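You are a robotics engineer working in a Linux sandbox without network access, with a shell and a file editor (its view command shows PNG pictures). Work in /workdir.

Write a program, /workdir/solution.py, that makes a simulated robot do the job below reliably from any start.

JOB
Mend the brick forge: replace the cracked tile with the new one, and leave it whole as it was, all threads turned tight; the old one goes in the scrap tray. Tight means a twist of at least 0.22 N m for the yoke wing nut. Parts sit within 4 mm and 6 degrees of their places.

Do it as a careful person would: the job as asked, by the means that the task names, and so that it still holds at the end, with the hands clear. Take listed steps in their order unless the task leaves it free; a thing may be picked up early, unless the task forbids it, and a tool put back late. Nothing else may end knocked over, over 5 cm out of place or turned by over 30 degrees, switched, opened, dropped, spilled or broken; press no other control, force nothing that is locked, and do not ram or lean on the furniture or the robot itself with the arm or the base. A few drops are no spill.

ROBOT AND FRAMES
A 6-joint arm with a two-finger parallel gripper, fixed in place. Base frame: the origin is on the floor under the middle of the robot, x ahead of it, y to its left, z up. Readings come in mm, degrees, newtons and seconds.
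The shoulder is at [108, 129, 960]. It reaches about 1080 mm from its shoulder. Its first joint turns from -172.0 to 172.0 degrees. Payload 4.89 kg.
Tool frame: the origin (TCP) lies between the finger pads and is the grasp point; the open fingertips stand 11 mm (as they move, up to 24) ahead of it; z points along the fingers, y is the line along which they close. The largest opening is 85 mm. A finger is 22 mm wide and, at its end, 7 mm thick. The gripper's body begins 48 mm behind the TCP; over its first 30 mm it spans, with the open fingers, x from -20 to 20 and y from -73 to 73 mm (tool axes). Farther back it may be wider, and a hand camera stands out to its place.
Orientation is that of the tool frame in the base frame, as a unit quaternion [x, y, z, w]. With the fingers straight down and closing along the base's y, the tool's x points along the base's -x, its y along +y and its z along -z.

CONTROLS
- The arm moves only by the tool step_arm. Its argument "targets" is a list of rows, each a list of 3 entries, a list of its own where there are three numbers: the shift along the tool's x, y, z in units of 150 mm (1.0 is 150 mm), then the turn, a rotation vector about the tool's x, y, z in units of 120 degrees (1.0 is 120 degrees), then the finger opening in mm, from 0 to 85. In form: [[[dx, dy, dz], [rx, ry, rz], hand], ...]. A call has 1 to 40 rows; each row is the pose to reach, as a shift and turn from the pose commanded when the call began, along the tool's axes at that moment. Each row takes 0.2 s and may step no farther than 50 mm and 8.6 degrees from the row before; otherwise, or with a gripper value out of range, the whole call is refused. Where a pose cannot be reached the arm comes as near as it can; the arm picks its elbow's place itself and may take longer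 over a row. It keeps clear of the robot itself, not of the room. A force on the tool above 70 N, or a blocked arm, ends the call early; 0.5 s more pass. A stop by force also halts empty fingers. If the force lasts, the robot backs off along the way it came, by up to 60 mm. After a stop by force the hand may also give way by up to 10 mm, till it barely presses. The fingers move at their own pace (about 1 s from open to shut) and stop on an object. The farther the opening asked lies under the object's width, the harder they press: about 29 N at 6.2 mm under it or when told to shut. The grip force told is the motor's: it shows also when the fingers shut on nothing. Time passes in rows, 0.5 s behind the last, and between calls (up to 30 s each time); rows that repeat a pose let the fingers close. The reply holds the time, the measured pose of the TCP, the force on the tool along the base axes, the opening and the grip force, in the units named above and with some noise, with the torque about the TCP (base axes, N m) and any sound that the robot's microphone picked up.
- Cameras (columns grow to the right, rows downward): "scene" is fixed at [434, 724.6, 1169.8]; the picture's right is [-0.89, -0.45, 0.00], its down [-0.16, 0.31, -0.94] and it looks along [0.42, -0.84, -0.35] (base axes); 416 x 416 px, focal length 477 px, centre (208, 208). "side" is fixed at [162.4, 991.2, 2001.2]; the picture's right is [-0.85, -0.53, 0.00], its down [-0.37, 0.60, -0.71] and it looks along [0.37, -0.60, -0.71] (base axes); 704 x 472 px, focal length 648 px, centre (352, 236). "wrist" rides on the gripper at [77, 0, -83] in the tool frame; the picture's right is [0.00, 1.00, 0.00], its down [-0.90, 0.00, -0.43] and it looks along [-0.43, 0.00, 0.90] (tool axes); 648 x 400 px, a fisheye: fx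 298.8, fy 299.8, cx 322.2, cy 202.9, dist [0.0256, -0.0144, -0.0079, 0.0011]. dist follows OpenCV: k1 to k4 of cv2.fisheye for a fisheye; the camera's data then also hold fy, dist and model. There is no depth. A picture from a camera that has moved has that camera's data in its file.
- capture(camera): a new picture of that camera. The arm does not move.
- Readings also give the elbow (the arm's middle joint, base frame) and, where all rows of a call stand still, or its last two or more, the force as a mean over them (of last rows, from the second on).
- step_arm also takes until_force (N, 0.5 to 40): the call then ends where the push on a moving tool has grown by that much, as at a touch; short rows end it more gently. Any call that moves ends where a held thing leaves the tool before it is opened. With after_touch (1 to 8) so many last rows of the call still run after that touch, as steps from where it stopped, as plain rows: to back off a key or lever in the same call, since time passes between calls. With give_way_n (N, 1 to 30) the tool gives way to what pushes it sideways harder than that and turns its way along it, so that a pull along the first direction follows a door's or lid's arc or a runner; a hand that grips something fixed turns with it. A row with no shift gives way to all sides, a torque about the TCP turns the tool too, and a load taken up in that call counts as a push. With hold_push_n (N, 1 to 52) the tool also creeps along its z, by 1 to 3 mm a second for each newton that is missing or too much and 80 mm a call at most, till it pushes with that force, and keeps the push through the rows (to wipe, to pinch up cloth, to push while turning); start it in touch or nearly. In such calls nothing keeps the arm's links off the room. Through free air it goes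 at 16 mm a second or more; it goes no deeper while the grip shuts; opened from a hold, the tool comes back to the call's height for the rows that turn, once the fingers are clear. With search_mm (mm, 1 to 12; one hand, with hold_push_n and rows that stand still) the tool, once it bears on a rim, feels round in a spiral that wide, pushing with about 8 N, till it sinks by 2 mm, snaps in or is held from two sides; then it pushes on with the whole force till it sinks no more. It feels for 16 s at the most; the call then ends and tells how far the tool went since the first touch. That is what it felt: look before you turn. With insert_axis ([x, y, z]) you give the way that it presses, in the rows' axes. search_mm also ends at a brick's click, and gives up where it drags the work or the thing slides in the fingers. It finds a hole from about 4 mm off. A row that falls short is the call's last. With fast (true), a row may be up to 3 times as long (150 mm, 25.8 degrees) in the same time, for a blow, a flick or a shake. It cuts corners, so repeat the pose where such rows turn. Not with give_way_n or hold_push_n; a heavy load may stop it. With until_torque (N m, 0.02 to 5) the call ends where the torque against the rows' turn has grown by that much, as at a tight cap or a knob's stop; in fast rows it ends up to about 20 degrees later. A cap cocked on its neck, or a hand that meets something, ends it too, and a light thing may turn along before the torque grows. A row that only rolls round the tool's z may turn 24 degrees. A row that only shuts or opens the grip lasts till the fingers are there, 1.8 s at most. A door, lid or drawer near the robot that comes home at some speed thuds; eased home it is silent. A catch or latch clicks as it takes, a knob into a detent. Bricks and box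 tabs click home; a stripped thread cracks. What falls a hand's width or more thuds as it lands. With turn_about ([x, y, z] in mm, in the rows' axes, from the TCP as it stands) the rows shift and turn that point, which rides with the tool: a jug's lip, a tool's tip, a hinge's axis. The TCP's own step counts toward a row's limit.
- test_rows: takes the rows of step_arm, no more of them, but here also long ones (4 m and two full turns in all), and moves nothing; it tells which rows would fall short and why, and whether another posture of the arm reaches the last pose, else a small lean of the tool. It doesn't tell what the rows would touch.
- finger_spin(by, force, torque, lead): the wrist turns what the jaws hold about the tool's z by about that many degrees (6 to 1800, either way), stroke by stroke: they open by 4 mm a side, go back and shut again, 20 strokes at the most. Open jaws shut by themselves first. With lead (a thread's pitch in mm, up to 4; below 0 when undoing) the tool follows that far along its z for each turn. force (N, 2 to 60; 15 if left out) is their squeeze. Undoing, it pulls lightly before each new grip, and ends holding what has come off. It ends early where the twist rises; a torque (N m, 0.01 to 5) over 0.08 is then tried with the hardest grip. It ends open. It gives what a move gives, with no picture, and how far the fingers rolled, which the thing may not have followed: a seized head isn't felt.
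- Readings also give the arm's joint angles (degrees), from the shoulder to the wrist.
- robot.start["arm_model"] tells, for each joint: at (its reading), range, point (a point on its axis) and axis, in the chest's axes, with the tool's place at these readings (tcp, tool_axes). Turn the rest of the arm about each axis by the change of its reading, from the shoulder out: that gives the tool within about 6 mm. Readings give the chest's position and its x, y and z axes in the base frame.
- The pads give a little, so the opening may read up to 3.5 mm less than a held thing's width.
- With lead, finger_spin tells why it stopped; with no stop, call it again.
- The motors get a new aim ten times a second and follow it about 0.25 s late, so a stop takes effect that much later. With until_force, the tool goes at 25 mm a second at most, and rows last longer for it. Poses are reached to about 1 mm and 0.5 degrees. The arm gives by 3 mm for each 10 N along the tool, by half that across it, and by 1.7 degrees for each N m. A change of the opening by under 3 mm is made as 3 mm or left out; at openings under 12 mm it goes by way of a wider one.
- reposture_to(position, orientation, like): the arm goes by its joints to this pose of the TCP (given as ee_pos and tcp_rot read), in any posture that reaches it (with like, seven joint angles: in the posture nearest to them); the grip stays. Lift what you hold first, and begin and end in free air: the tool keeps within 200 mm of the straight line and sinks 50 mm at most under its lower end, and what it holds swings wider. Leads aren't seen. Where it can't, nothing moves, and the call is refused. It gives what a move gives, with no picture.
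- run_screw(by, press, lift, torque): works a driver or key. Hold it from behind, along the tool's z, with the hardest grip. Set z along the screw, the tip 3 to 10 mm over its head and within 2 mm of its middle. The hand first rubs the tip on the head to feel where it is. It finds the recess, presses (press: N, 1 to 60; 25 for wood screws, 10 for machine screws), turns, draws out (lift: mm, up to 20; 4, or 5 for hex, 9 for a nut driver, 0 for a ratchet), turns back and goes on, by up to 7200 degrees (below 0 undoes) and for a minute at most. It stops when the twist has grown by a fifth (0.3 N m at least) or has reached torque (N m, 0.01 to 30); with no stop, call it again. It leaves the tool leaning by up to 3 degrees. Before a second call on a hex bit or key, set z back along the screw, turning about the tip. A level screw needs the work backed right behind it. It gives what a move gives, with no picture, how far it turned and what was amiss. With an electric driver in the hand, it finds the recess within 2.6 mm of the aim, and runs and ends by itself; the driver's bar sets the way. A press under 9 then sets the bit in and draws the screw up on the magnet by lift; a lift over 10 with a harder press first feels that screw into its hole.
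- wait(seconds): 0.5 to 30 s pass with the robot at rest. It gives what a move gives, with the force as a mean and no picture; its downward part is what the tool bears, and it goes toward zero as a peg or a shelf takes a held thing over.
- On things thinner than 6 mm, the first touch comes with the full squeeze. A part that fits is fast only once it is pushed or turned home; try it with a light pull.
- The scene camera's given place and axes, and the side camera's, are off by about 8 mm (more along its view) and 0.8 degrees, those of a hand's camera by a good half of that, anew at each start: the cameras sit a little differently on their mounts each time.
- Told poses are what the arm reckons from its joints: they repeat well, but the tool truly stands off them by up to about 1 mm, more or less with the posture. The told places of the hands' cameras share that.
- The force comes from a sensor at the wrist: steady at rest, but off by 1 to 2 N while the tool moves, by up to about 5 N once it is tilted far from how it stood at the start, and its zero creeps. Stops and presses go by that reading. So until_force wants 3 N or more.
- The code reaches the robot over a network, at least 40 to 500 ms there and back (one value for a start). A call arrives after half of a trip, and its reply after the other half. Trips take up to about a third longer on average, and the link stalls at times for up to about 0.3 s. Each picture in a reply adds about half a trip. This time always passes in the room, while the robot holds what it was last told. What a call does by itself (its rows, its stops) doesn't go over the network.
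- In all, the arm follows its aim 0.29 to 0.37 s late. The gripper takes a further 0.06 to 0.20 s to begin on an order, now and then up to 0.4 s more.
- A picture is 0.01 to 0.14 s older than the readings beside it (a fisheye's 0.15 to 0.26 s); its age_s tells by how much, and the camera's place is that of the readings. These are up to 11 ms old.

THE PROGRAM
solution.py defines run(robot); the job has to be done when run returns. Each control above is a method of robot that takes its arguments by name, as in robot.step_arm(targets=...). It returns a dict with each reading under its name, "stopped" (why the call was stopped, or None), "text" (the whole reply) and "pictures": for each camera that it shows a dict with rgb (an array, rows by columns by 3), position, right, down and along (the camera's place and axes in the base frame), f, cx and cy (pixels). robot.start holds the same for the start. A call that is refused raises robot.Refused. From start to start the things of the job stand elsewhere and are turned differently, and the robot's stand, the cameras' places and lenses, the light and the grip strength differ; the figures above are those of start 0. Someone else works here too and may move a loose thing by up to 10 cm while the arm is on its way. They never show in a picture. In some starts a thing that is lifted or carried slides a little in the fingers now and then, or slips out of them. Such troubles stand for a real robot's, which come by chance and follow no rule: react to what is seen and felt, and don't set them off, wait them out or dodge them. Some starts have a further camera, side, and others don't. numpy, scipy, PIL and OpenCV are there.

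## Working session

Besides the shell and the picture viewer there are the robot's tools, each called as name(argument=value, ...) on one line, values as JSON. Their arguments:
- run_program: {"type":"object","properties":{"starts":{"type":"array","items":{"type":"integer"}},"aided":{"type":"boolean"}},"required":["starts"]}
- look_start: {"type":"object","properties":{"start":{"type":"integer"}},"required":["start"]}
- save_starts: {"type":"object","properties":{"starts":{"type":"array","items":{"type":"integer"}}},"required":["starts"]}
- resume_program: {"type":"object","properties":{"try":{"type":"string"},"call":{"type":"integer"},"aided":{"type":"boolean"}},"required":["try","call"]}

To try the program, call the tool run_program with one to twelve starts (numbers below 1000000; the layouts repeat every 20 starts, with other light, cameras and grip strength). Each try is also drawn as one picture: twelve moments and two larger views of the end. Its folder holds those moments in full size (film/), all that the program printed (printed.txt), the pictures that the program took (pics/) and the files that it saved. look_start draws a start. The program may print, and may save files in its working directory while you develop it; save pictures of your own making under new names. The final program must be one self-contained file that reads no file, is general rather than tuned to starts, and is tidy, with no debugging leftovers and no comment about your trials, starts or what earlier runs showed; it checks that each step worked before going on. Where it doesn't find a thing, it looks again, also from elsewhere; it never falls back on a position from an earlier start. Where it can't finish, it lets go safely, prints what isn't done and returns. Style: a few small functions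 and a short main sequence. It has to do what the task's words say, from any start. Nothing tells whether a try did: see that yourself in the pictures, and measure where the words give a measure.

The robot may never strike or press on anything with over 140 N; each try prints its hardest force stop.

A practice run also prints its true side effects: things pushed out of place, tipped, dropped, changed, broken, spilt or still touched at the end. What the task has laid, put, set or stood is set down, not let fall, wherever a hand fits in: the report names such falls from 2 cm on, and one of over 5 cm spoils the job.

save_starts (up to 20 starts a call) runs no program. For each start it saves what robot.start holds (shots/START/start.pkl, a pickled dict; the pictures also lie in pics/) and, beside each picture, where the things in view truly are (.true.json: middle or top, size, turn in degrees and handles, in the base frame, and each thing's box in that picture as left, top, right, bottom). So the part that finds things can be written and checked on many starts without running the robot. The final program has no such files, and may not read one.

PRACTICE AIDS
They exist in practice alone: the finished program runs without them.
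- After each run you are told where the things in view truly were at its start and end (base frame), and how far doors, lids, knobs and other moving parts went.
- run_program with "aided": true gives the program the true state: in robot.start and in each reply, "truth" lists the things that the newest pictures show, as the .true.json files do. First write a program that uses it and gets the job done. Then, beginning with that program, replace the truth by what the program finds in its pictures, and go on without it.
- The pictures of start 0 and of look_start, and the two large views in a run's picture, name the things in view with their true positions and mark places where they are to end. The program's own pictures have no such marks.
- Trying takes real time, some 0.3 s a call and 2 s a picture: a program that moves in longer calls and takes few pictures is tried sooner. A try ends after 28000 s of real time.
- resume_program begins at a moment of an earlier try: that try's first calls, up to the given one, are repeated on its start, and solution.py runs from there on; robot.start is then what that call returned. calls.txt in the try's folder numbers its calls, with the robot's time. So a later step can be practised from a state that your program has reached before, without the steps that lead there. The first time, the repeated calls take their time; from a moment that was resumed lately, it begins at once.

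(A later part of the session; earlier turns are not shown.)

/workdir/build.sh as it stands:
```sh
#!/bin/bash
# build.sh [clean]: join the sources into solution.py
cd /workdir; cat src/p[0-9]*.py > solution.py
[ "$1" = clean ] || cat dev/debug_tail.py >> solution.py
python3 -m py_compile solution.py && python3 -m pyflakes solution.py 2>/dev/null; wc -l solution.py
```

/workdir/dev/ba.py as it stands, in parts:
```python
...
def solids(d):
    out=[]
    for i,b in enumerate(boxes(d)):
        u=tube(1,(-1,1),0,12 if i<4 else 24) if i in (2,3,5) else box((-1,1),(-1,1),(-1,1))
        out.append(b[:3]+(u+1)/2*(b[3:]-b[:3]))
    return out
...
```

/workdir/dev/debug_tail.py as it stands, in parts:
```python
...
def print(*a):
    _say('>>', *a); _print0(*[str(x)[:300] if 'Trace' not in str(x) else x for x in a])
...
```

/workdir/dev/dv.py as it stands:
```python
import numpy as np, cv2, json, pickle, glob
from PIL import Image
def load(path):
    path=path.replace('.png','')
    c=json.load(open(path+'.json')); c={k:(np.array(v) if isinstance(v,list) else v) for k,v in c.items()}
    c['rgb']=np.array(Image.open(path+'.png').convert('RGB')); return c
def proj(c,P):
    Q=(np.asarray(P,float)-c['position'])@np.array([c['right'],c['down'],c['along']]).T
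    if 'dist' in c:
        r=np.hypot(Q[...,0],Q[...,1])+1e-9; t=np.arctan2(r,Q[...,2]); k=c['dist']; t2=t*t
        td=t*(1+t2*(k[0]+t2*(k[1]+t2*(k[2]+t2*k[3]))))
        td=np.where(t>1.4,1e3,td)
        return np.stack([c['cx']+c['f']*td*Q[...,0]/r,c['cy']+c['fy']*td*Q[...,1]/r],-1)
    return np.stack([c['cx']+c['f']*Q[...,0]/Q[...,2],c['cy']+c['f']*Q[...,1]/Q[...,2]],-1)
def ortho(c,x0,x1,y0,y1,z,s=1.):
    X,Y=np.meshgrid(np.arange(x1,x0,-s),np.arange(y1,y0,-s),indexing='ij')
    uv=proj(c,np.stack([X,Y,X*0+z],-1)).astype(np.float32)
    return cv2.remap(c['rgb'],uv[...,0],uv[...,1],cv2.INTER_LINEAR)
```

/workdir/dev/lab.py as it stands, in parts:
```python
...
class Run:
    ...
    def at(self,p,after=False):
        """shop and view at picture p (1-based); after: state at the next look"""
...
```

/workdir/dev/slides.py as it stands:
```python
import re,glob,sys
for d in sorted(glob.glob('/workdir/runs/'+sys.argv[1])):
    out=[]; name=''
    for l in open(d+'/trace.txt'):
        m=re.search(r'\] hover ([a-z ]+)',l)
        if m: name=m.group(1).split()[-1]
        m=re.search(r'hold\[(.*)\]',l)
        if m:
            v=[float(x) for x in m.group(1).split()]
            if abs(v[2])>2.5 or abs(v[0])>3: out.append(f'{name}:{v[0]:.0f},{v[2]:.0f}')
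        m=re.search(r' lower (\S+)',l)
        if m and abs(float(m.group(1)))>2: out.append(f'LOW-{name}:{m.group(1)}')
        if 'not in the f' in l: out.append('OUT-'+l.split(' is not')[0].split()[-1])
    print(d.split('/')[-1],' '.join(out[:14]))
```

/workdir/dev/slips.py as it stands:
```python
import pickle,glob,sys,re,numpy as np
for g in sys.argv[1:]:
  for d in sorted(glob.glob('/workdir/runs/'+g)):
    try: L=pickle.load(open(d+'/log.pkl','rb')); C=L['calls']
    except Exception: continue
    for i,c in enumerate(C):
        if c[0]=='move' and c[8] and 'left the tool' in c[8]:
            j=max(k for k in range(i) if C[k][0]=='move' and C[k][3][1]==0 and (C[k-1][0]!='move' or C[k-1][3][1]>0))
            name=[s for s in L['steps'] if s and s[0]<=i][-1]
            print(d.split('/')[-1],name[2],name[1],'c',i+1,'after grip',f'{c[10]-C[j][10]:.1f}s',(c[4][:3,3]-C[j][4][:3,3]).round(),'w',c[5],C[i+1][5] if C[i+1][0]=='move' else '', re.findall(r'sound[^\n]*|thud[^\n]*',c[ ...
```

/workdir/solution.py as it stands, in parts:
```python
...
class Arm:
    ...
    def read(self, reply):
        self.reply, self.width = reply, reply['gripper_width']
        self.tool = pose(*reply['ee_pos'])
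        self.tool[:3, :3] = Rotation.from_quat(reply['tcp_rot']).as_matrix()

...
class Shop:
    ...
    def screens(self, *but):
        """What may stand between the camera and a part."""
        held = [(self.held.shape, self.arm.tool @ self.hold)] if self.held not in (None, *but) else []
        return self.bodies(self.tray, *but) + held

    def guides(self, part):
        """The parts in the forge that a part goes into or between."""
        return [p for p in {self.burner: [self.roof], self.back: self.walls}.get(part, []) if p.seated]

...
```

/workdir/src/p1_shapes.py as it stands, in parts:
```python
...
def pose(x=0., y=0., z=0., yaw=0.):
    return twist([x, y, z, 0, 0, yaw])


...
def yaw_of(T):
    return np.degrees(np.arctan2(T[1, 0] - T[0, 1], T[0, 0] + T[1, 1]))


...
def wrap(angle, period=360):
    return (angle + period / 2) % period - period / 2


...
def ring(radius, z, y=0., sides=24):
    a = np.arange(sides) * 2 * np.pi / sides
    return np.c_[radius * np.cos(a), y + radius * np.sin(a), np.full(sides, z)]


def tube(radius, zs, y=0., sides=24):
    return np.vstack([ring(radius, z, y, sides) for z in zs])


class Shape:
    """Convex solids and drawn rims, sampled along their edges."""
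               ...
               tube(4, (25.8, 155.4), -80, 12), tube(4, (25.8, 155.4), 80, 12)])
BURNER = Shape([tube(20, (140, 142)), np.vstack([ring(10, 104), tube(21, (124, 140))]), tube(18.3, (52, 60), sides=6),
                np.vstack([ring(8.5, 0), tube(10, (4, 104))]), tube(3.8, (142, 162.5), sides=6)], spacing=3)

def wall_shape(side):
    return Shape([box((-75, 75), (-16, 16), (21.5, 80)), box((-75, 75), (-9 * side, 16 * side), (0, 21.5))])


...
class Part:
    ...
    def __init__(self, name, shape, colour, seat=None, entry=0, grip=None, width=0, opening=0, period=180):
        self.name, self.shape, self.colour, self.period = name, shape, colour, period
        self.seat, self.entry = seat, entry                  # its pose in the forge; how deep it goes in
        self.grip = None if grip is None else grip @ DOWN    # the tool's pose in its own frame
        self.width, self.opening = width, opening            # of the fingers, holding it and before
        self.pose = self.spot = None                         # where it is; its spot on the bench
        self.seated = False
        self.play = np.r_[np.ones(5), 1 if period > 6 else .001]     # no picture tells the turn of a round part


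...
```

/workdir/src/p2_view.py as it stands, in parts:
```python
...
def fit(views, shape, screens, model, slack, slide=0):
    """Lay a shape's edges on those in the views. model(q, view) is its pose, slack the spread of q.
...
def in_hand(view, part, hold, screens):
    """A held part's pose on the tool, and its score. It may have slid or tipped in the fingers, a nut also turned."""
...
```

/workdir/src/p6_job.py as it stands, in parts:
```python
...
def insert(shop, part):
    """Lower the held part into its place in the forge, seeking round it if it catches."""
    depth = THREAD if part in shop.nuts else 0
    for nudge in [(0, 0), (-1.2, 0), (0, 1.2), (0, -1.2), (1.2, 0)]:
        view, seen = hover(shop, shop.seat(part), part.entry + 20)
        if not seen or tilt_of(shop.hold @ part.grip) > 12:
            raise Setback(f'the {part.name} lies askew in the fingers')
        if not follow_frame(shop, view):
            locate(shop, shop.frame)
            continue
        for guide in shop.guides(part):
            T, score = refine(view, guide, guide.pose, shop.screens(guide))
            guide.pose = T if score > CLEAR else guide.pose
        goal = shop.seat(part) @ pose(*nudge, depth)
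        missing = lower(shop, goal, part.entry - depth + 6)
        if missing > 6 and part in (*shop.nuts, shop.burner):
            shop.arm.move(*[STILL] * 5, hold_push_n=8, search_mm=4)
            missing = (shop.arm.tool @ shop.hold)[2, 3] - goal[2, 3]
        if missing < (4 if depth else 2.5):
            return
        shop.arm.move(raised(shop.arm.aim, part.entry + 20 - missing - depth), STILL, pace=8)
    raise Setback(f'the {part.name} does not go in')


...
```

View /workdir/runs/020_start110/film.png

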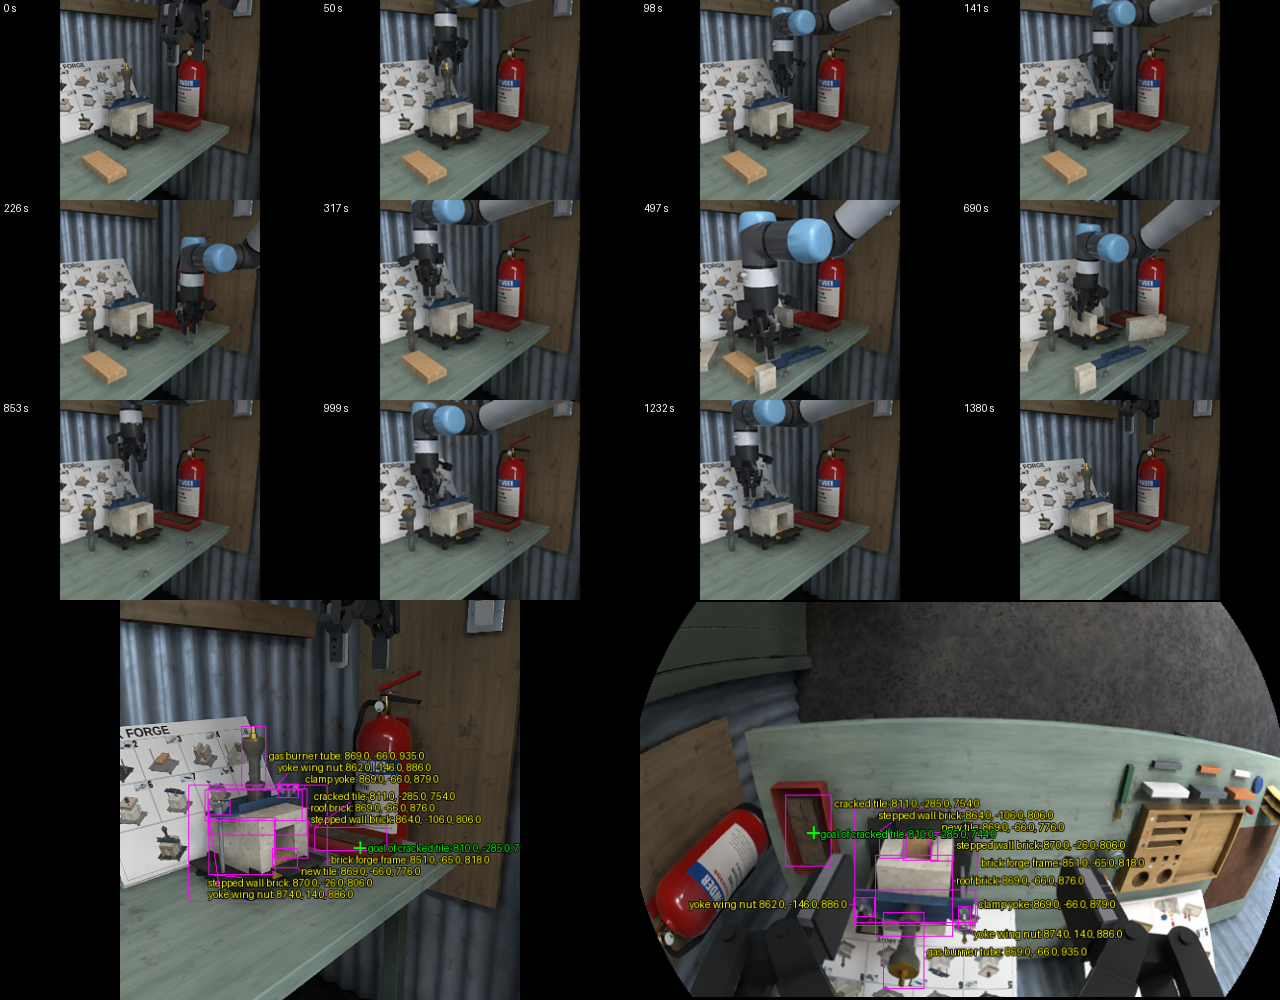

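```bash
cd /workdir/dev && python3 slips.py '020_*'; python3 slides.py '020_*'; cat > t33.py <<'E'
from lab import *
from multiprocessing import Pool
COLLAR=Shape(BURNER.solids[2:3],spacing=1); REST=Shape(BURNER.solids[:2]+BURNER.solids[3:])
def one(d):
    r=Run(d.split('/')[-1]); out=[]
    for p,l in enumerate(r.L['looks'],1):
        if l['held']!='burner' or p>=len(r.L['looks']): continue
        tr=[t for t in l['truth'] if 'burner' in t['name']]
        if not tr: continue
        shop,v=r.at(p,True); part=shop.burner
        res=[]
        for turn in (0,4,-14,27):
            T=v.tool@shop.hold@pose(yaw=turn)
            fs=[(a,*fit([v],COLLAR,[(REST,T)],lambda q,_:T@pose(*q+(0,0,0,a)),np.array([.7,.5,1.5,6]),2)) for a in range(-24,37,12)]
            a,q,s=max(fs,key=lambda f:f[2])
            res.append((wrap(yaw_of(T)+a+q[3]-tr[0]["yaw"]+30,60),s))
        out.append(res)
    return d[-11:],out
R=Pool(2).map(one,sorted(glob.glob('/workdir/runs/01[789]_*')))
for d,o in R: print(d,' | '.join(' '.join(f'{e:4.0f}:{s:.2f}' for e,s in res) for res in o))
e=np.array([x[0] for d,o in R for res in o for x in res]); print(e.mean(),e.std(),np.percentile(abs(e),[50,90,97]))
E
time python3 t33.py
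```

```text
020_start108 remove left wing nut c 163 after grip 9.6s [ 55. 256. -53.] w 0.0 0.0 ['thud']
020_start108 remove yoke c 196 after grip 2.3s [ 0.  0. 44.] w 18.0 0.0 []
020_start110 install left wall c 329 after grip 2.9s [ 0.  0. 82.] w 0.0 0.0 []
020_start110 install right wall c 364 after grip 2.8s [ 0. -1. 82.] w 0.0 0.0 []
020_start100 LOW-nut:13.2
020_start101 
020_start102 burner:-0,3
020_start103 
020_start104 tile:1,4 wall:1,9 LOW-brick:59.8 LOW-brick:59.9 LOW-brick:59.3 LOW-brick:60.1
020_start105 wall:-1,3 LOW-brick:2.3
020_start106 
020_start107 
020_start108 OUT-nut OUT-yoke tile:-0,7
020_start109 
020_start110 wall:-1,4 LOW-wall:-3.6 OUT-wall wall:-2,3 OUT-wall
020_start111 LOW-yoke:4.9
017_start15    1:0.99    0:0.98   -0:0.98    2:0.98 |   -0:0.87    0:0.88    0:0.87    0:0.87
017_start19    0:0.90    1:0.88    1:0.88    2:0.90 |    1:0.94   -0:0.66    1:0.95    2:0.56
017_start21   -1:0.94   -1:0.89    0:0.90   -1:0.90 |    0:0.89    1:0.89    1:0.88    1:0.91
017_start23    2:0.96   -0:0.95    1:0.97   -0:0.95 |    1:0.82   -0:0.77    0:0.81   -0:0.77
017_start25   -0:0.87   -0:0.88   -0:0.89   -0:0.88 |   -0:0.93   -0:0.93   -0:0.93   -0:0.93
017_start30    0:0.95   -0:0.93   -0:0.93   -0:0.93
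017_start32    0:0.92   -1:0.91    0:0.91   -1:0.92 |   -1:0.87   -1:0.87   -1:0.89   -1:0.87
017_start33    1:0.94    1:0.95    1:0.94    1:0.94 |   -1:0.86   -1:0.87   -0:0.88   -1:0.85
017_start34    0:0.98    0:0.98    0:0.98    0:0.98 |   -1:0.78   -1:0.79   -0:0.78   -1:0.82
017_start36   -0:0.90   -0:0.90   -0:0.90   -0:0.90 |    1:0.83   -0:0.72    0:0.77    0:0.75
017_start37   -1:0.99   -1:0.99   -0:0.98   -0:0.98 |   -1:0.87   -1:0.86   -0:0.88   -1:0.89
017_start40   -1:0.74   -1:0.73   -1:0.76   -0:0.74 |   -0:0.81   -0:0.78   -0:0.77   -0:0.78
018_start30    1:0.93    1:0.92    1:0.93    1:0.93 |    0:0.87    1:0.86    1:0.85    0:0.87
018_start42    1:0.83   -1:0.84   -0:0.88   -1:0.86 |   -3:0.69   -1:0.67    0:0.67   -1:0.68
018_start43   -1:0.82   -1:0.83   -1:0.82   -1:0.82 |    1:0.80   -0:0.79   -0:0.79   -0:0.79
018_start44    2:0.64    2:0.67    1:0.66    2:0.67 |   -1:0.84   -0:0.78   -2:0.81   -1:0.82
018_start45   -1:0.94   -1:0.93   -1:0.93   -1:0.94
018_start46   -1:0.88   -1:0.86   -1:0.86   -1:0.86 |   -0:0.82   -0:0.82    0:0.83   -0:0.82
018_start47    0:0.96   -0:0.95    0:0.96    0:0.96 |   -1:0.73   -1:0.66   -3:0.70   -1:0.69
018_start48    0:0.92    0:0.92    0:0.92    0:0.92 |    0:0.79    1:0.72    3:0.77    1:0.77
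018_start49    0:0.73   -0:0.73   -0:0.74   -0:0.72 |    0:0.83    0:0.81    0:0.83    0:0.83
018_start51    0:0.83    0:0.83    0:0.83    0:0.83 |   -1:0.80    0:0.73    1:0.81    0:0.73
018_start58   -0:0.96   -0:0.96   -0:0.96   -0:0.95 |   -1:0.83   -1:0.81   -0:0.87   -1:0.86
018_start59   -0:0.91   -0:0.91    0:0.91    0:0.91 |    0:0.93    0:0.94    0:0.94    0:0.95
019_start60    0:0.71   -0:0.71   -0:0.70   -0:0.70
019_start61 
019_start62    0:0.95    0:0.95    0:0.95    0:0.96 |   -1:0.80   -0:0.79    1:0.81    0:0.79
019_start63    0:0.95   -0:0.97    0:0.95   -0:0.97
019_start64    0:0.86    0:0.86    0:0.86    0:0.86 |    0:0.85    0:0.86    1:0.88    1:0.86
019_start65   -1:0.82   -1:0.82   -1:0.85   -1:0.82
019_start66   -1:0.99   -1:0.99   -2:0.99   -1:0.99
019_start67   -0:0.97   -0:0.97   -0:0.97    0:0.97
019_start68 
019_start69   -1:0.88   -1:0.88   -1:0.88   -1:0.89
019_start72   -0:0.95    0:0.96    1:0.93    0:0.96 |    1:0.85    1:0.85    0:0.85    1:0.85
019_start73   -1:0.97   -0:0.96   -1:0.98   -0:0.96
-0.09666390434077346 0.7258877906815001 [0.45 1.08 1.62]
real	0m10.315s
user	0m18.784s
sys	0m0.295s
```

```bash
cd /workdir && python3 - <<'E'
p='src/p1_shapes.py'; s=open(p).read()
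old=s[s.index('BURNER = Shape('):s.index('def wall_shape')]
new='''STEM = Shape([tube(20, (140, 142)), np.vstack([ring(10, 104), tube(21, (124, 140))]),
              np.vstack([ring(8.5, 0), tube(10, (4, 104))]), tube(3.8, (142, 162.5), sides=6)])
COLLAR = Shape([tube(18.3, (52, 60), sides=6)], spacing=1)
BURNER = Shape(STEM.solids + COLLAR.solids, spacing=3)


'''
s=s.replace(old,new)
s=s.replace("     # no picture tells the turn of a round part","     # a round part's outline does not tell its turn")
open(p,'w').write(s)

p='src/p2_view.py'; s=open(p).read()
s+='''

def collar_turn(view, T):
    """How far the held burner is turned from a pose, as its six-sided collar shows."""
    fits = [(turn, *fit([view], COLLAR, [(STEM, T)], lambda q, _: T @ pose(*q + (0, 0, 0, turn)),
                        np.array([.7, .5, 1.5, 6]), 2)) for turn in range(-24, 37, 12)]
    turn, q, score = max(fits, key=lambda f: f[2])
    return wrap(turn + q[3], 60) if score > .5 else 0
'''
open(p,'w').write(s)

p='src/p6_job.py'; s=open(p).read()
s=s.replace("[(0, 0), (-1.2, 0), (0, 1.2), (0, -1.2), (1.2, 0)]","[(0, 0), (0, .9), (0, -.9), (-1.2, 0), (1.2, 0)]")
s=s.replace('''            continue
        for guide in shop.guides(part):''','''            continue
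        if part is shop.burner:
            shop.hold = shop.hold @ pose(yaw=collar_turn(view, view.tool @ shop.hold))
        for guide in shop.guides(part):''')
open(p,'w').write(s)
E
./build.sh clean; awk 'length>120{print FILENAME": "FNR": "length}' solution.py; grep -n "#" solution.py | grep -v -- "-----" | cut -c1-170; grep -n "open(\|truth\|pickle\|print(" solution.py; cd dev; python3 - <<'E'
from lab import *
for n in ['017_start19','020_start104','020_start102','020_start100']:
    r=Run(n); p=[i for i,l in enumerate(r.L['looks'],1) if l['held']=='burner'][-1]
    shop,v=r.at(p); h,s=in_hand(v,shop.burner,shop.hold,shop.screens(shop.burner)); print(n,round(s,2),collar_turn(v,v.tool@h))
E
```

```text
1127 solution.py
59:DOWN = np.diag([-1., 1., -1., 1.])      # fingers down, closing along y, camera towards -x
156:# Log ratios red/green and blue/green beyond the bench's, their tolerance, and the range of relative brightness.
167:        self.seat, self.entry = seat, entry                  # its pose in the forge; how deep it goes in
168:        self.grip = None if grip is None else grip @ DOWN    # the tool's pose in its own frame
169:        self.width, self.opening = width, opening            # of the fingers, holding it and before
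170:        self.pose = self.spot = None                         # where it is; its spot on the bench
172:        self.play = np.r_[np.ones(5), 1 if period > 6 else .001]     # a round part's outline does not tell its turn
235:        self.tones = np.dstack([self.rgb, self.rgb @ np.float32([-1.5, 3, -1.5])])      # grey on green stands out
327:# The spread of a pose (shift and turn): of a part that rests, and of one that is held firmly, has slid or has tipped.
426:STILL = None                            # a step in which the arm stands
427:AXIS = np.array([60., 0.])              # where the first joint's axis stands
524:        self.unknown = (105 + 1.5 * depth) * (depth > 0)        # the wider a strange thing, the taller it may be
572:HIGH = 1120                             # a height of the tool above everything on the bench
573:SURE, CLEAR = .6, .85                   # the scores from which a thing counts as seen, and as beyond doubt
947:PITCH, THREAD = 1.25, 8                 # of the rods; how far a nut is screwed on
948:SNUG, TIGHT = .17, .38                  # N m; the second is well above what the job asks
677:            print(f'Looking again: {setback}.')
1055:    print(f'The wing nuts hold {held[left]:.2f} and {held[right]:.2f} N m.')
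1097:            print(f'Trying again: {setback}.')
1124:        print('The forge is mended.')
1126:        print(f'Stopped: {trouble}. Not done:', ', '.join(f'{step.__name__} the {part.name}' for step, part in steps))
017_start19 0.56 -13.621634752412021
020_start104 0.67 -5.033639686937288
020_start102 0.66 -4.48363955669949
020_start100 0.74 -0.019449678720334873
```

```bash
cd /workdir && ls && wc -l solution.py && python3 -c "import ast;ast.parse(open('solution.py').read());print('ok')" && cat build.sh && ls runs | tail -15
```

```text
__pycache__
build.sh
dev
lst.py
pics
runs
shots
solution.py
src
start0
1127 solution.py
ok
#!/bin/bash
# build.sh [clean]: join the sources into solution.py
cd /workdir; cat src/p[0-9]*.py > solution.py
[ "$1" = clean ] || cat dev/debug_tail.py >> solution.py
python3 -m py_compile solution.py && python3 -m pyflakes solution.py 2>/dev/null; wc -l solution.py
019_start69
019_start72
019_start73
020_start100
020_start101
020_start102
020_start103
020_start104
020_start105
020_start106
020_start107
020_start108
020_start109
020_start110
020_start111
```

```bash
cd /workdir && sed -n 1,560p solution.py
```

```text
"""Mend the brick forge: strip it down, swap the cracked tile and build it up again."""
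from contextlib import suppress
from functools import cache
from itertools import product

import cv2
import numpy as np
from scipy.spatial import ConvexHull
from scipy.spatial.transform import Rotation


# ---------------------------------------------------------------- poses (4 x 4, mm and degrees)

def pose(x=0., y=0., z=0., yaw=0.):
    return twist([x, y, z, 0, 0, yaw])


def twist(step):
    """The pose of a shift and a rotation vector."""
    T = np.eye(4)
    T[:3, :3] = Rotation.from_rotvec(np.array(step[3:], float), degrees=True).as_matrix()
    T[:3, 3] = step[:3]
    return T


def untwist(T):
    return np.r_[T[:3, 3], Rotation.from_matrix(T[:3, :3]).as_rotvec(degrees=True)]


def apply(T, points):
    return np.asarray(points, float) @ T[:3, :3].T + T[:3, 3]


def raised(T, height):
    return pose(z=height) @ T


def yaw_of(T):
    return np.degrees(np.arctan2(T[1, 0] - T[0, 1], T[0, 0] + T[1, 1]))


def tilt_of(T):
    return np.degrees(np.arccos(np.clip(T[2, 2], -1, 1)))


def level(T, z=None):
    return pose(*T[:2, 3], T[2, 3] if z is None else z, yaw_of(T))


def gap(a, b):
    return np.linalg.norm(a[:2, 3] - b[:2, 3])


def wrap(angle, period=360):
    return (angle + period / 2) % period - period / 2


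inv = np.linalg.inv
DOWN = np.diag([-1., 1., -1., 1.])      # fingers down, closing along y, camera towards -x


# ---------------------------------------------------------------- shapes of the parts

def box(xs, ys, zs):
    return np.array([[x, y, z] for x in xs for y in ys for z in zs], float)


def ring(radius, z, y=0., sides=24):
    a = np.arange(sides) * 2 * np.pi / sides
    return np.c_[radius * np.cos(a), y + radius * np.sin(a), np.full(sides, z)]


def tube(radius, zs, y=0., sides=24):
    return np.vstack([ring(radius, z, y, sides) for z in zs])


class Shape:
    """Convex solids and drawn rims, sampled along their edges."""

    def __init__(self, solids, rims=(), spacing=4.):
        self.solids, self.rims = solids, rims
        hulls = [ConvexHull(s) for s in solids]
        self.planes = [np.unique(h.equations.round(6), axis=0) for h in hulls]
        edges = [(*h.points[np.delete(h.simplices[i], k)], h.equations[i, :3], h.equations[j, :3])
                 for h in hulls for (i, k), j in np.ndenumerate(h.neighbors)
                 if i < j and h.equations[i, :3] @ h.equations[j, :3] < .9999]
        edges += [(a, b, (0, 0, 1), (0, 0, 1)) for rim in rims for a, b in zip(rim, np.roll(rim, 1, 0))]
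        rows = []
        for a, b, n1, n2 in edges:
            length = np.linalg.norm(b - a)
            count = max(1, round(length / spacing))
            rows += [(a + (b - a) * (k + .5) / count, (b - a) / length, n1, n2) for k in range(count)]
        p, _, n1, n2 = np.moveaxis(np.array(rows), 1, 0)
        seam = self.holds(p + .3 * n1 - .1 * n2) | self.holds(p + .3 * n2 - .1 * n1)
        self.points, self.tangents, self.n1, self.n2 = np.moveaxis(np.array(rows)[~seam], 1, 0)
        self.corners = np.vstack(solids)
        self.radius = np.hypot(*self.corners[:, :2].T).max()
        self.height = self.corners[:, 2].max()

    def holds(self, points, grow=0):
        return np.any([(points @ e[:, :3].T + e[:, 3]).max(1) < grow for e in self.planes], 0)

    def hides(self, points, eye, grow):
        """Which points the shape, grown by a margin, hides from the eye."""
        hidden = np.zeros(len(points), bool)
        for e in self.planes:
            speed = (eye - points) @ e[:, :3].T + 1e-9
            cross = -(points @ e[:, :3].T + e[:, 3] - grow) / speed
            hidden |= np.where(speed < 0, cross, 0).max(1) < np.where(speed > 0, cross, 1).min(1)
        return hidden


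def fingertip(opening):
    """How far the fingertips stand ahead of the TCP."""
    return np.sqrt(57.1 ** 2 - (opening / 2 - 4.9) ** 2) - 32


@cache
def hand_shape(opening, whole=True):
    """The gripper in the tool frame; the whole hand includes the wrist and the camera."""
    half, tip = opening / 2, fingertip(opening)
    pad = box((-11, 11), (half, half + 7), (tip - 38, tip))
    finger = np.vstack([box((-8, 8), (half + 1, half + 11), [tip - 5]),
                        box((-14, 14), (half + 1, half + 16), [tip - 32])])
    links = np.vstack([box((-14, 14), (half + 3, half + 16), [tip - 32]), box((-14, 14), [half + 33], [tip - 43]),
                       box((-20, 20), (half + 3, half + 14), [tip - 55]), box((-20, 20), (12, 70), [-80])])
    solids = [s * (1, side, 1) for s in (pad, finger, links) for side in (-1, 1)]
    solids.append(box((-30, 30), (-45, 45), (-90, -62)))
    if whole:
        solids += [tube(45, (-150, -75), sides=12), box((35, 100), (-25, 25), (-110, -66))]
    return Shape(solids, spacing=12)


PAD_SIDES = Shape([box((10.9, 11), (43.9 * s, 49 * s), (-27.1, 7.1)) for s in (-1, 1)], spacing=2)
WING = np.array([[x, y, z] for x in (-2, 2)
                 for y, z in [(7, 1), (14.5, 7), (19.5, 15), (19.5, 20), (17, 22), (12, 18), (7, 12)]])
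TILE = Shape([box((-75, 75), (-29, 29), (0, 20))])
NUT = Shape([tube(8.5, (0, 12)), WING, WING * (1, -1, 1)], [ring(4.1, 12, sides=16)], spacing=1.5)
BACK = Shape([box((-14, 14), (-22.5, 22.5), (0, 58.8))], spacing=2.5)
ROOF = Shape([box((-75, 75), (-55, 55), (0, 24)), tube(15.3, (24, 60.4))], [ring(11, 60.4)])
TRAY = Shape([box((-98.5, 98.5), (-53.5, 53.5), (0, 30))])
YOKE = Shape([box((-22.8, 22.8), (-95, 95), (0, 5)), *[box((20 * s, 22.8 * s), (-55, 55), (0, 18)) for s in (-1, 1)]],
             [ring(5.5, 5, -80, 12), ring(5.5, 5, 80, 12), ring(16.5, 5)])
FRAME = Shape([box((-89.4, 89.4), (-94.7, 94.7), (21.3, 25.8)), box((-124.4, -81.3), (-40, 40), (42.5, 44.7)),
               tube(4, (25.8, 155.4), -80, 12), tube(4, (25.8, 155.4), 80, 12)])
STEM = Shape([tube(20, (140, 142)), np.vstack([ring(10, 104), tube(21, (124, 140))]),
              np.vstack([ring(8.5, 0), tube(10, (4, 104))]), tube(3.8, (142, 162.5), sides=6)])
COLLAR = Shape([tube(18.3, (52, 60), sides=6)], spacing=1)
BURNER = Shape(STEM.solids + COLLAR.solids, spacing=3)


def wall_shape(side):
    return Shape([box((-75, 75), (-16, 16), (21.5, 80)), box((-75, 75), (-9 * side, 16 * side), (0, 21.5))])


# Log ratios red/green and blue/green beyond the bench's, their tolerance, and the range of relative brightness.
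GREEN, GREY, DARK = (0, 0, .06, .15, 3), (.08, .11, .08, .1, 4), (.11, .04, .08, .1, .8)
CREAM, TAN, BROWN = (.15, -.01, .07, .6, 4), (.32, -.25, .12, .6, 4), (.22, -.09, .09, .25, 1.1)
BLUE, RED, BRASS = (-.14, .32, .16, .1, 2), (.94, -.02, .35, .05, 2), (.29, -.68, .25, .2, 3)


class Part:
    """A thing of the job. Its origin is the middle of its foot; its first solid bears its colour."""

    def __init__(self, name, shape, colour, seat=None, entry=0, grip=None, width=0, opening=0, period=180):
        self.name, self.shape, self.colour, self.period = name, shape, colour, period
        self.seat, self.entry = seat, entry                  # its pose in the forge; how deep it goes in
        self.grip = None if grip is None else grip @ DOWN    # the tool's pose in its own frame
        self.width, self.opening = width, opening            # of the fingers, holding it and before
        self.pose = self.spot = None                         # where it is; its spot on the bench
        self.seated = False
        self.play = np.r_[np.ones(5), 1 if period > 6 else .001]     # a round part's outline does not tell its turn


def forge_parts():
    """The loose parts in building order. The forge's x runs from its mouth to its back."""
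    return [Part('cracked tile', TILE, BROWN, pose(0, 0, 26), 20, pose(z=25), 58, 68),
            Part('left wall', wall_shape(1), CREAM, pose(-.4, 39.7, 26), 20, pose(-30, 0, 76), 32, 46, 360),
            Part('right wall', wall_shape(-1), CREAM, pose(-.4, -39.7, 26), 20, pose(-30, 0, 76), 32, 46, 360),
            Part('back brick', BACK, CREAM, pose(60.5, 0, 46), 60, pose(0, 0, 58, 90), 28, 44),
            Part('roof', ROOF, CREAM, pose(0, 0, 106), 0, pose(z=56), 30, 50),
            Part('yoke', YOKE, BLUE, pose(0, 0, 130), 36, pose(0, 0, 25, 90), 46, 62),
            Part('left wing nut', NUT, GREY, pose(0, 80, 135), 21, pose(0, 0, 26, 90), 16.5, 32),
            Part('right wing nut', NUT, GREY, pose(0, -80, 135), 21, pose(0, 0, 26, 90), 16.5, 32),
            Part('burner', BURNER, BRASS, pose(0, 0, 114), 52, pose(z=131), 42, 70, 6)]


# ---------------------------------------------------------------- pictures

def sample(image, pixels):
    pixels = np.asarray(pixels, np.float32)
    return cv2.remap(image, pixels[..., 0], pixels[..., 1], cv2.INTER_LINEAR)


def grid(xs, ys, z):
    return np.stack([*np.meshgrid(xs, ys, indexing='ij'), np.full((len(xs), len(ys)), z)], -1)


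def grown(image, cells):
    return cv2.dilate(image, cv2.getStructuringElement(cv2.MORPH_ELLIPSE, (2 * cells + 1,) * 2))


class Camera:
    """The wrist camera's pose on the tool, and the bench's hue in its pictures."""

    def __init__(self, shot, tool):
        told = np.eye(4)
        told[:3, :3] = Rotation.from_matrix(np.c_[shot['right'], shot['down'], shot['along']]).as_matrix()
        told[:3, 3] = shot['position']
        self.mount = inv(tool) @ told
        self.tint = None

    def nudged(self, step):
        mount = twist([0, 0, 0, *step[3:]]) @ self.mount
        mount[:3, 3] = self.mount[:3, 3] + step[:3]
        return mount

    def balance(self, view):
        """Take the commonest green in a view for the bench's."""
        hues = view.hue[(view.rgb[..., 1] > 60) & (view.hue.sum(2) < -.1)]
        counts, reds, blues = np.histogram2d(*hues.T, bins=60, range=[(-.4, .2)] * 2)
        i, j = np.unravel_index(cv2.GaussianBlur(counts, (0, 0), 1.5).argmax(), counts.shape)
        self.tint = np.array([reds[i], blues[j]]) + .005


class View:
    """One picture of the wrist camera, with the pose of the tool that took it."""

    def __init__(self, camera, shot, tool, opening):
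        self.camera, self.shot, self.tool = camera, shot, tool
        self.hand = hand_shape(round(np.clip(opening, 0, 85)), False)
        self.rgb = cv2.GaussianBlur(np.asarray(shot['rgb'], np.float32), (0, 0), .6)
        logs = np.log(cv2.GaussianBlur(self.rgb, (0, 0), 1) + 4)
        self.hue = logs[..., ::2] - logs[..., 1:2]
        self.tones = np.dstack([self.rgb, self.rgb @ np.float32([-1.5, 3, -1.5])])      # grey on green stands out

    @property
    def eye(self):
        return apply(self.tool, self.camera.mount[:3, 3])

    def project(self, points):
        s, q = self.shot, apply(inv(self.tool @ self.camera.mount), points)
        radius = np.hypot(q[..., 0], q[..., 1]) + 1e-9
        angle = np.minimum(np.arctan2(radius, q[..., 2]), 1.5)
        scale = angle * np.polyval([*s['dist'][::-1], 1], angle ** 2) / radius
        return q[..., :2] * scale[..., None] * (s['f'], s['fy']) + (s['cx'], s['cy'])

    def sees(self, points, screens):
        """Which points lie inside the picture, behind neither the hand nor the screens (shape, pose)."""
        half = np.array(self.rgb.shape[1::-1]) / 2
        off = self.project(points) - half
        seen = (abs(off[..., 1]) < half[1] - 5) & (np.hypot(off[..., 0], off[..., 1]) < half[0] - 6)
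        for shape, T in screens:
            grow = 1.5 if shape is self.hand else -.25
            seen[seen] = ~shape.hides(apply(inv(T), points[seen]), apply(inv(T), self.eye), grow)
        return seen

    def likeness(self, colour):
        """For each pixel, from 0 to 1, how well it has the colour."""
        red, blue, tolerance, darkest, brightest = colour
        hue, green = self.hue - self.camera.tint, self.rgb[..., 1]
        bench = green[(np.linalg.norm(hue, axis=2) < .04) & (green > 30)]
        brightness = green / (np.median(bench) if len(bench) > 2000 else 100)
        miss = np.linalg.norm(hue - (red, blue), axis=2) / tolerance
        return np.float32(((brightness > darkest) & (brightness < brightest)) / (1 + miss ** 4))

    def outline(self, shape, T, screens):
        """The shape's edge samples in sight: points, tangents and whether they are its free silhouette."""
        sight = apply(inv(T), self.eye) - shape.points
        front1, front2 = (sight * shape.n1).sum(1) > 0, (sight * shape.n2).sum(1) > 0
        bend = (shape.n1 * shape.n2).sum(1)
        keep = (front1 != front2) | (front1 & ((bend < .6) | (bend == 1)))
        hand = [] if shape is PAD_SIDES else [(self.hand, self.tool)]
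        keep[keep] = self.sees(apply(T, shape.points[keep]), [(shape, T), *hand, *screens])
        seams = [other.holds(apply(inv(S) @ T, shape.points[keep]), 2.5) for other, S in screens]
        return shape.points[keep], shape.tangents[keep], ((front1 != front2) | (bend == 1))[keep] & ~np.any(seams, 0)

    def edges(self, points, tangents, window, slide):
        """The picture's edge near each sample: pixel, normal, miss and contrast. All may slide together."""
        pixels = self.project(points)
        along = self.project(points + tangents) - pixels
        along /= np.linalg.norm(along, axis=1, keepdims=True) + 1e-9
        normal, each = along[:, ::-1] * (1, -1), np.arange(len(points))
        steps = np.arange(-2 * window - slide - 1.5, 2 * window + slide + 1.6, .5)
        line = pixels[:, None] + normal[:, None] * steps[:, None]
        colours = sum(sample(self.tones, line + k * along[:, None]) for k in (-1, 0, 1)) / 3
        slope = np.linalg.norm(colours[:, 2:] - colours[:, :-2], axis=2) / np.sqrt(colours[:, 1:-1, :3].mean(2) + 10)
        low, mid, high, steps = slope[:, :-2], slope[:, 1:-1], slope[:, 2:], steps[2:-2]
        shifts = np.mgrid[-slide:slide + 1, -slide:slide + 1].reshape(2, -1)
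        shifts = shifts[:, np.hypot(*shifts) <= slide]
        gains = cv2.GaussianBlur(np.minimum(mid, 1.5), (9, 1), 0)
        gains = gains[each[:, None], np.rint(2 * (normal @ shifts - steps[0])).astype(int)].sum(0)
        centre = normal @ shifts[:, (gains * (1 - .1 * np.hypot(*shifts) / (slide + 1))).argmax()]
        peaks = np.where((mid >= low) & (mid >= high), mid, 0)
        best = each, (peaks * np.exp(-.5 * ((steps - centre[:, None]) / window) ** 2)).argmax(1)
        shift = steps[best[1]] + .25 * np.clip((high - low) / (2 * mid - low - high + 1e-6), -1, 1)[best]
        return pixels + normal * shift[:, None], normal, shift - centre, peaks[best]


def fit(views, shape, screens, model, slack, slide=0):
    """Lay a shape's edges on those in the views. model(q, view) is its pose, slack the spread of q.

    Returns q and the share of the silhouette that lies on an edge."""
    q, share = np.zeros(len(slack)), 0
    for window, reach in [(4, slide), (3, slide // 2), (2, slide // 4), (1.5, 0), (1, 0), (1, 0)][0 if slide else 2:]:
        matches, hits = [], []
        for view in views:
            T = model(q, view)
            points, tangents, silhouette = view.outline(shape, T, screens)
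            if silhouette.sum() >= 12:
                pixels, normal, miss, contrast = view.edges(apply(T, points), tangents @ T[:3, :3].T, window, reach)
                weight = np.minimum(contrast / 1.2, 1) / np.hypot(1, 2 * miss / window) * 15 / np.sqrt(len(miss) + 20)
                matches.append((view, points, pixels, normal * weight[:, None]))
                hits += list(((abs(miss) < 1) & (contrast > .45))[silhouette])
        if not matches:
            return q, 0

        def misses(q):
            return np.concatenate([q / slack] + [((view.project(apply(model(q, view), points)) - pixels) * pull).sum(1)
                                                 for view, points, pixels, pull in matches])
        now = misses(q)
        slopes = np.transpose([misses(q + step) - now for step in 1e-3 * np.eye(len(q))]) / 1e-3
        q, share = q - np.linalg.lstsq(slopes, now, rcond=None)[0], np.mean(hits)
    return q, share


# The spread of a pose (shift and turn): of a part that rests, and of one that is held firmly, has slid or has tipped.
RESTING, FIRM, SLID, TIPPED = np.array([(5, 5, .2, .03, .03, 5), (.7, .3, .7, .3, .5, 3),
                                        (.5, .3, 3, .3, .5, 3), (2, .3, 2, .3, 3, 3)])


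def refine(view, part, guess, screens, slack=RESTING, slide=6):
    """The part's pose near a guess, and from 0 to 1 how well edges and colour bear it out."""
    q, share = fit([view], part.shape, screens, lambda q, _: guess @ twist(q), slack * part.play, slide)
    T = guess @ twist(q)
    return T, min(share, 1.3 * coloured(view, part, T, screens))


def coloured(view, part, T, screens):
    """The share of the part's face in sight that has its colour."""
    solid = part.shape.solids[0]
    top = solid[solid[:, 2] == solid[:, 2].max()]
    inner = np.random.default_rng(0).dirichlet(np.full(len(top), 2 / len(top)), 200) @ top
    points = apply(T, inner)
    points = points[view.sees(points, [(part.shape, T), (view.hand, view.tool), *screens])]
    return sample(view.likeness(part.colour), view.project(points)[None]).mean() if len(points) > 15 else 1


def candidates(view, part, around, radius, screens, count=3):
    """Poses at the height of a given one, and within a radius of it, where a patch has the part's colour and form."""
    solid, cell = part.shape.solids[0], 2.5 if part.shape.radius > 40 else 1.25
    solids = [solid] if part.shape is not NUT else part.shape.solids
    top, pad = around[2, 3] + solid[:, 2].max(), int((part.shape.radius + 30) / cell)
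    steps = cell * np.arange(-pad - int(radius / cell), pad + int(radius / cell) + 1)
    plane = grid(around[0, 3] + steps, around[1, 3] + steps, top)
    picture = 2 * sample(view.likeness(part.colour), view.project(plane)) - 1
    picture[~view.sees(plane, [(view.hand, view.tool), *screens])] = 0
    yaws, scores = yaw_of(around) + np.arange(0, min(part.period, 180), 6), []
    for yaw in yaws:
        patch = np.zeros((2 * pad + 1,) * 2, np.uint8)
        for corners in solids:
            rays = apply(pose(*around[:3, 3], yaw), corners) - view.eye
            spots = (view.eye + rays * (top - view.eye[2]) / rays[:, 2:] - around[:3, 3])[:, 1::-1] / cell + pad
            cv2.fillConvexPoly(patch, cv2.convexHull(np.int32(np.rint(spots))), 1)
        border = grown(patch, 4) - patch
        scores.append(cv2.matchTemplate(picture, np.float32(patch / patch.sum() - border / border.sum()), cv2.TM_CCORR))
    best, turn, found = np.max(scores, 0), np.argmax(scores, 0), []
    while len(found) < count and best.max() > .5:
        i, j = np.unravel_index(best.argmax(), best.shape)
        found.append(pose(*plane[i + pad, j + pad, :2], around[2, 3], yaws[turn[i, j]]))
        cv2.circle(best, (int(j), int(i)), 10, 0, -1)
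    return found


def covered(part, T, screens):
    """Whether a part at a pose would be inside or under another."""
    solid = part.shape.solids[0]
    inner = .75 * solid + .25 * solid.mean(0)
    inner[:, 2] = solid[:, 2].min() + 2
    return any(shape.hides(apply(inv(S) @ T, inner), np.array([0, 0, 1e4]), -1).any() for shape, S in screens)


def search(view, part, around, radius, screens):
    """The likeliest pose of a part that stands within a radius of a given pose, and its score."""
    guesses = [closer for rough in candidates(view, part, around, radius, screens)
               for closer in candidates(view, part, rough, 20, screens, 1)]
    found = [refine(view, part, guess, screens) for guess in guesses if not covered(part, guess, screens)]
    T, score = max(found, key=lambda f: f[1], default=(around, 0))
    turn = yaw_of(T) - yaw_of(around)
    return T @ pose(yaw=wrap(turn, min(part.period, 180)) - turn), score


def in_hand(view, part, hold, screens):
    """A held part's pose on the tool, and its score. It may have slid or tipped in the fingers, a nut also turned."""
    def tried(guess, slack, slide, doubt):
        q, score = fit([view], part.shape, screens, lambda q, _: view.tool @ twist(q) @ guess, slack * part.play, slide)
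        return twist(q) @ guess, score - doubt

    holds = [hold @ pose(yaw=turn) for turn in ((0, -20, 20) if part.shape is NUT else (0,))]
    found = [tried(guess, FIRM, 4, 0) for guess in holds]
    if found[0][1] < .92:
        found += [tried(raised(guess, drop), SLID, 6, .08) for guess in holds for drop in range(-3, 16, 3)]
        found += [tried(twist([0, 0, drop, 0, tip, 0]) @ hold, TIPPED, 12, .18)
                  for drop in (0, 5, 10) for tip in (-7, 0, 7)]
    return max(found, key=lambda f: f[1])


def collar_turn(view, T):
    """How far the held burner is turned from a pose, as its six-sided collar shows."""
    fits = [(turn, *fit([view], COLLAR, [(STEM, T)], lambda q, _: T @ pose(*q + (0, 0, 0, turn)),
                        np.array([.7, .5, 1.5, 6]), 2)) for turn in range(-24, 37, 12)]
    turn, q, score = max(fits, key=lambda f: f[2])
    return wrap(turn + q[3], 60) if score > .5 else 0


# ---------------------------------------------------------------- the arm

class Trouble(Exception):
    """The job cannot go on."""


class Setback(Trouble):
    """A step went wrong and may be tried again."""


STILL = None                            # a step in which the arm stands
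AXIS = np.array([60., 0.])              # where the first joint's axis stands


def overreach(T, shifts=np.zeros(2)):
    """How far a pose of the tool, shifted sideways, lies beyond the arm's reach."""
    wrist = apply(T, (0, 0, -242))
    reach = np.hypot(np.sqrt(817 ** 2 - (wrist[2] - 960) ** 2) + 100, 127)
    return np.linalg.norm(wrist[:2] + shifts - AXIS, axis=-1) - reach


def reachable(T):
    """The same place, with the tool leaning outward as far as the arm needs to reach it."""
    x, y = (T[:2, 3] - AXIS) / np.linalg.norm(T[:2, 3] - AXIS)
    lean = np.degrees(np.arcsin(np.clip((overreach(T) + 6) / 242, 0, .5)))
    return twist([*T[:3, 3], y * lean, -x * lean, 0]) @ pose(*-T[:3, 3]) @ T


def bearing(T):
    """The tool's yaw at this place with the last joint in the middle of its range."""
    x, y = T[:2, 3] - AXIS
    return np.degrees(np.arctan2(y, x) - np.arcsin(127 / np.hypot(x, y)))


def heading(T):
    return yaw_of(T @ DOWN)


def between(a, b, pace, roll):
    """Poses of the tool from a to b, never turning through the back."""
    ends = [np.r_[T[:3, 3], heading(T), untwist(pose(yaw=-heading(T)) @ T @ DOWN)[3:]] for T in (a, b)]
    change = ends[1] - ends[0]
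    shift, lean = np.linalg.norm(change[:3]), np.linalg.norm(change[4:])
    count = int(np.ceil(max(shift / pace, (abs(change[3]) + lean) / (roll if shift + lean < 1e-4 else 8), 1) - 1e-6))
    return [pose(*v[:4]) @ twist([0, 0, 0, *v[4:]]) @ DOWN for v in np.linspace(*ends, count + 1)[1:]]


class Arm:
    def __init__(self, robot):
        self.robot, self.opening = robot, 85
        self.read(robot.start)
        self.aim = self.tool
        self.camera = Camera(robot.start['pictures']['wrist'], self.tool)

    def read(self, reply):
        self.reply, self.width = reply, reply['gripper_width']
        self.tool = pose(*reply['ee_pos'])
        self.tool[:3, :3] = Rotation.from_quat(reply['tcp_rot']).as_matrix()

    def move(self, *steps, pace=42, roll=22.5, **stops):
        """Go through poses, finger openings and stills. False if the arm was stopped."""
        rows, here = [], self.aim
        for step in steps:
            if isinstance(step, np.ndarray):
                rows += [(T, self.opening) for T in between(here, reachable(step), pace, roll)]
                here = rows[-1][0]
            else:
                self.opening = self.opening if step is STILL else step
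                rows.append((here, self.opening))
        return all(self.send(rows[k:k + 40], **stops) for k in range(0, len(rows), 40))

    def send(self, rows, **stops):
        targets, last = [], np.zeros(3)
        for T, opening in rows:
            shift, turn = np.split(untwist(inv(self.aim) @ T), 2)
            last = turn * (1 - 360 / np.linalg.norm(turn)) if np.linalg.norm(turn - last) > 180 else turn
            targets.append([list(shift / 150), list(last / 120), float(opening)])
        self.read(self.robot.step_arm(targets=targets, **stops))
        done = not self.reply['stopped'] and 'out of reach' not in self.reply['text']
        self.aim = rows[-1][0] if done and 'hold_push_n' not in stops else self.tool
        return done

    def look(self):
        shot = self.robot.capture(camera='wrist')['pictures']['wrist']
        self.aim = self.aim @ twist(.3 * untwist(inv(self.aim) @ self.tool))
        return View(self.camera, shot, self.tool, self.width)


# ---------------------------------------------------------------- room on the bench

class Bench:
    """A map of the bench top round the forge."""
    CELL = 4

    def __init__(self, forge, views, bodies):
        x, y, self.z = forge[:3, 3]
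        self.ground = grid(x + np.arange(-400, 400, self.CELL), y + np.arange(-560, 560, self.CELL), self.z)
        self.unknown = np.zeros(self.ground.shape[:2], np.float32)
        hidden = [~view.sees(self.ground, [(view.hand, view.tool), *bodies]) for view in views]
        seen = np.array([grown(np.uint8(mask), 2) == 0 for mask in hidden])
        likeness = [cv2.blur(sample(view.likeness(GREEN), view.project(self.ground)), (2, 2)) for view in views]
        green = seen.any(0) & (np.where(seen, likeness, 1).min(0) > .3)
        clear = cv2.medianBlur(np.uint8(green | (self.skyline(bodies, 16) > 0)), 5)
        edge = np.median(clear.argmax(0)[clear.sum(0) > 40])
        self.front = np.arange(len(clear))[:, None] <= edge
        labels = cv2.connectedComponents(np.uint8(clear & ~self.front))[1]
        self.clear = labels == labels[self.cells(forge[:3, 3])]
        depth = self.CELL * cv2.distanceTransform(np.uint8(~(self.clear | self.front)), cv2.DIST_L2, 3)
        self.unknown = (105 + 1.5 * depth) * (depth > 0)        # the wider a strange thing, the taller it may be

    def cells(self, points):
        index = np.rint((points[..., :2] - self.ground[0, 0, :2]) / self.CELL).astype(int)
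        return index[..., 0].clip(0, self.ground.shape[0] - 1), index[..., 1].clip(0, self.ground.shape[1] - 1)

    def skyline(self, bodies, margin):
        """For each cell the height of what stands within a margin: bodies (shape, pose) and unknown things."""
        tops = self.unknown.copy()
        for corners in sorted((apply(T, s) for shape, T in bodies for s in shape.solids), key=lambda c: c[:, 2].max()):
            outline = cv2.convexHull(np.int32(np.c_[self.cells(corners)[::-1]]))
            cv2.fillConvexPoly(tops, outline, corners[:, 2].max() - self.z)
        return grown(tops, round(margin / self.CELL))

    def safe_height(self, points, poses, bodies):
        """The least height of the tool at which points that ride with it clear everything along the poses."""
        tops = self.z + self.skyline(bodies, 12)
        return max((tops[self.cells(apply(T, points))] - points @ T[2, :3]).max() for T in poses) + 28

    def spot(self, part, bodies, hands, near, margin):
        """The free pose for a part nearest to a place, with room for its hand and for other hands (points)."""
        taken = (self.skyline(bodies, margin) > 0) | (grown(np.uint8(self.front), margin // 8) > 0)
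        taken |= np.linalg.norm(self.ground - self.ground.mean((0, 1)), axis=2) > 470
        tops = self.skyline(bodies, 8)
        tops[tops == 0] = -np.inf
        ceiling = np.full(tops.shape, 1e4, np.float32)
        np.minimum.at(ceiling, self.cells(hands), hands[:, 2])
        ceiling = -grown(-ceiling, 3)
        body = np.vstack([part.shape.points[k::11] * (f, f, 1) for k, f in enumerate((1, 1, 1, .7, .4, .1))])
        hand = apply(part.grip, hand_shape(part.opening).points[::2])
        found = []
        for yaw in np.arange(-90, 91, 15):
            T = pose(0, 0, self.z, yaw - heading(part.grip))
            places = self.ground[::2, ::2][~taken[::2, ::2]] * (1, 1, 0)
            places = places[overreach(raised(T @ part.grip, 90), places[:, :2]) < -15]
            for points in apply(T, part.shape.corners), apply(T, body):
                cells = self.cells(places[:, None] + points)
```

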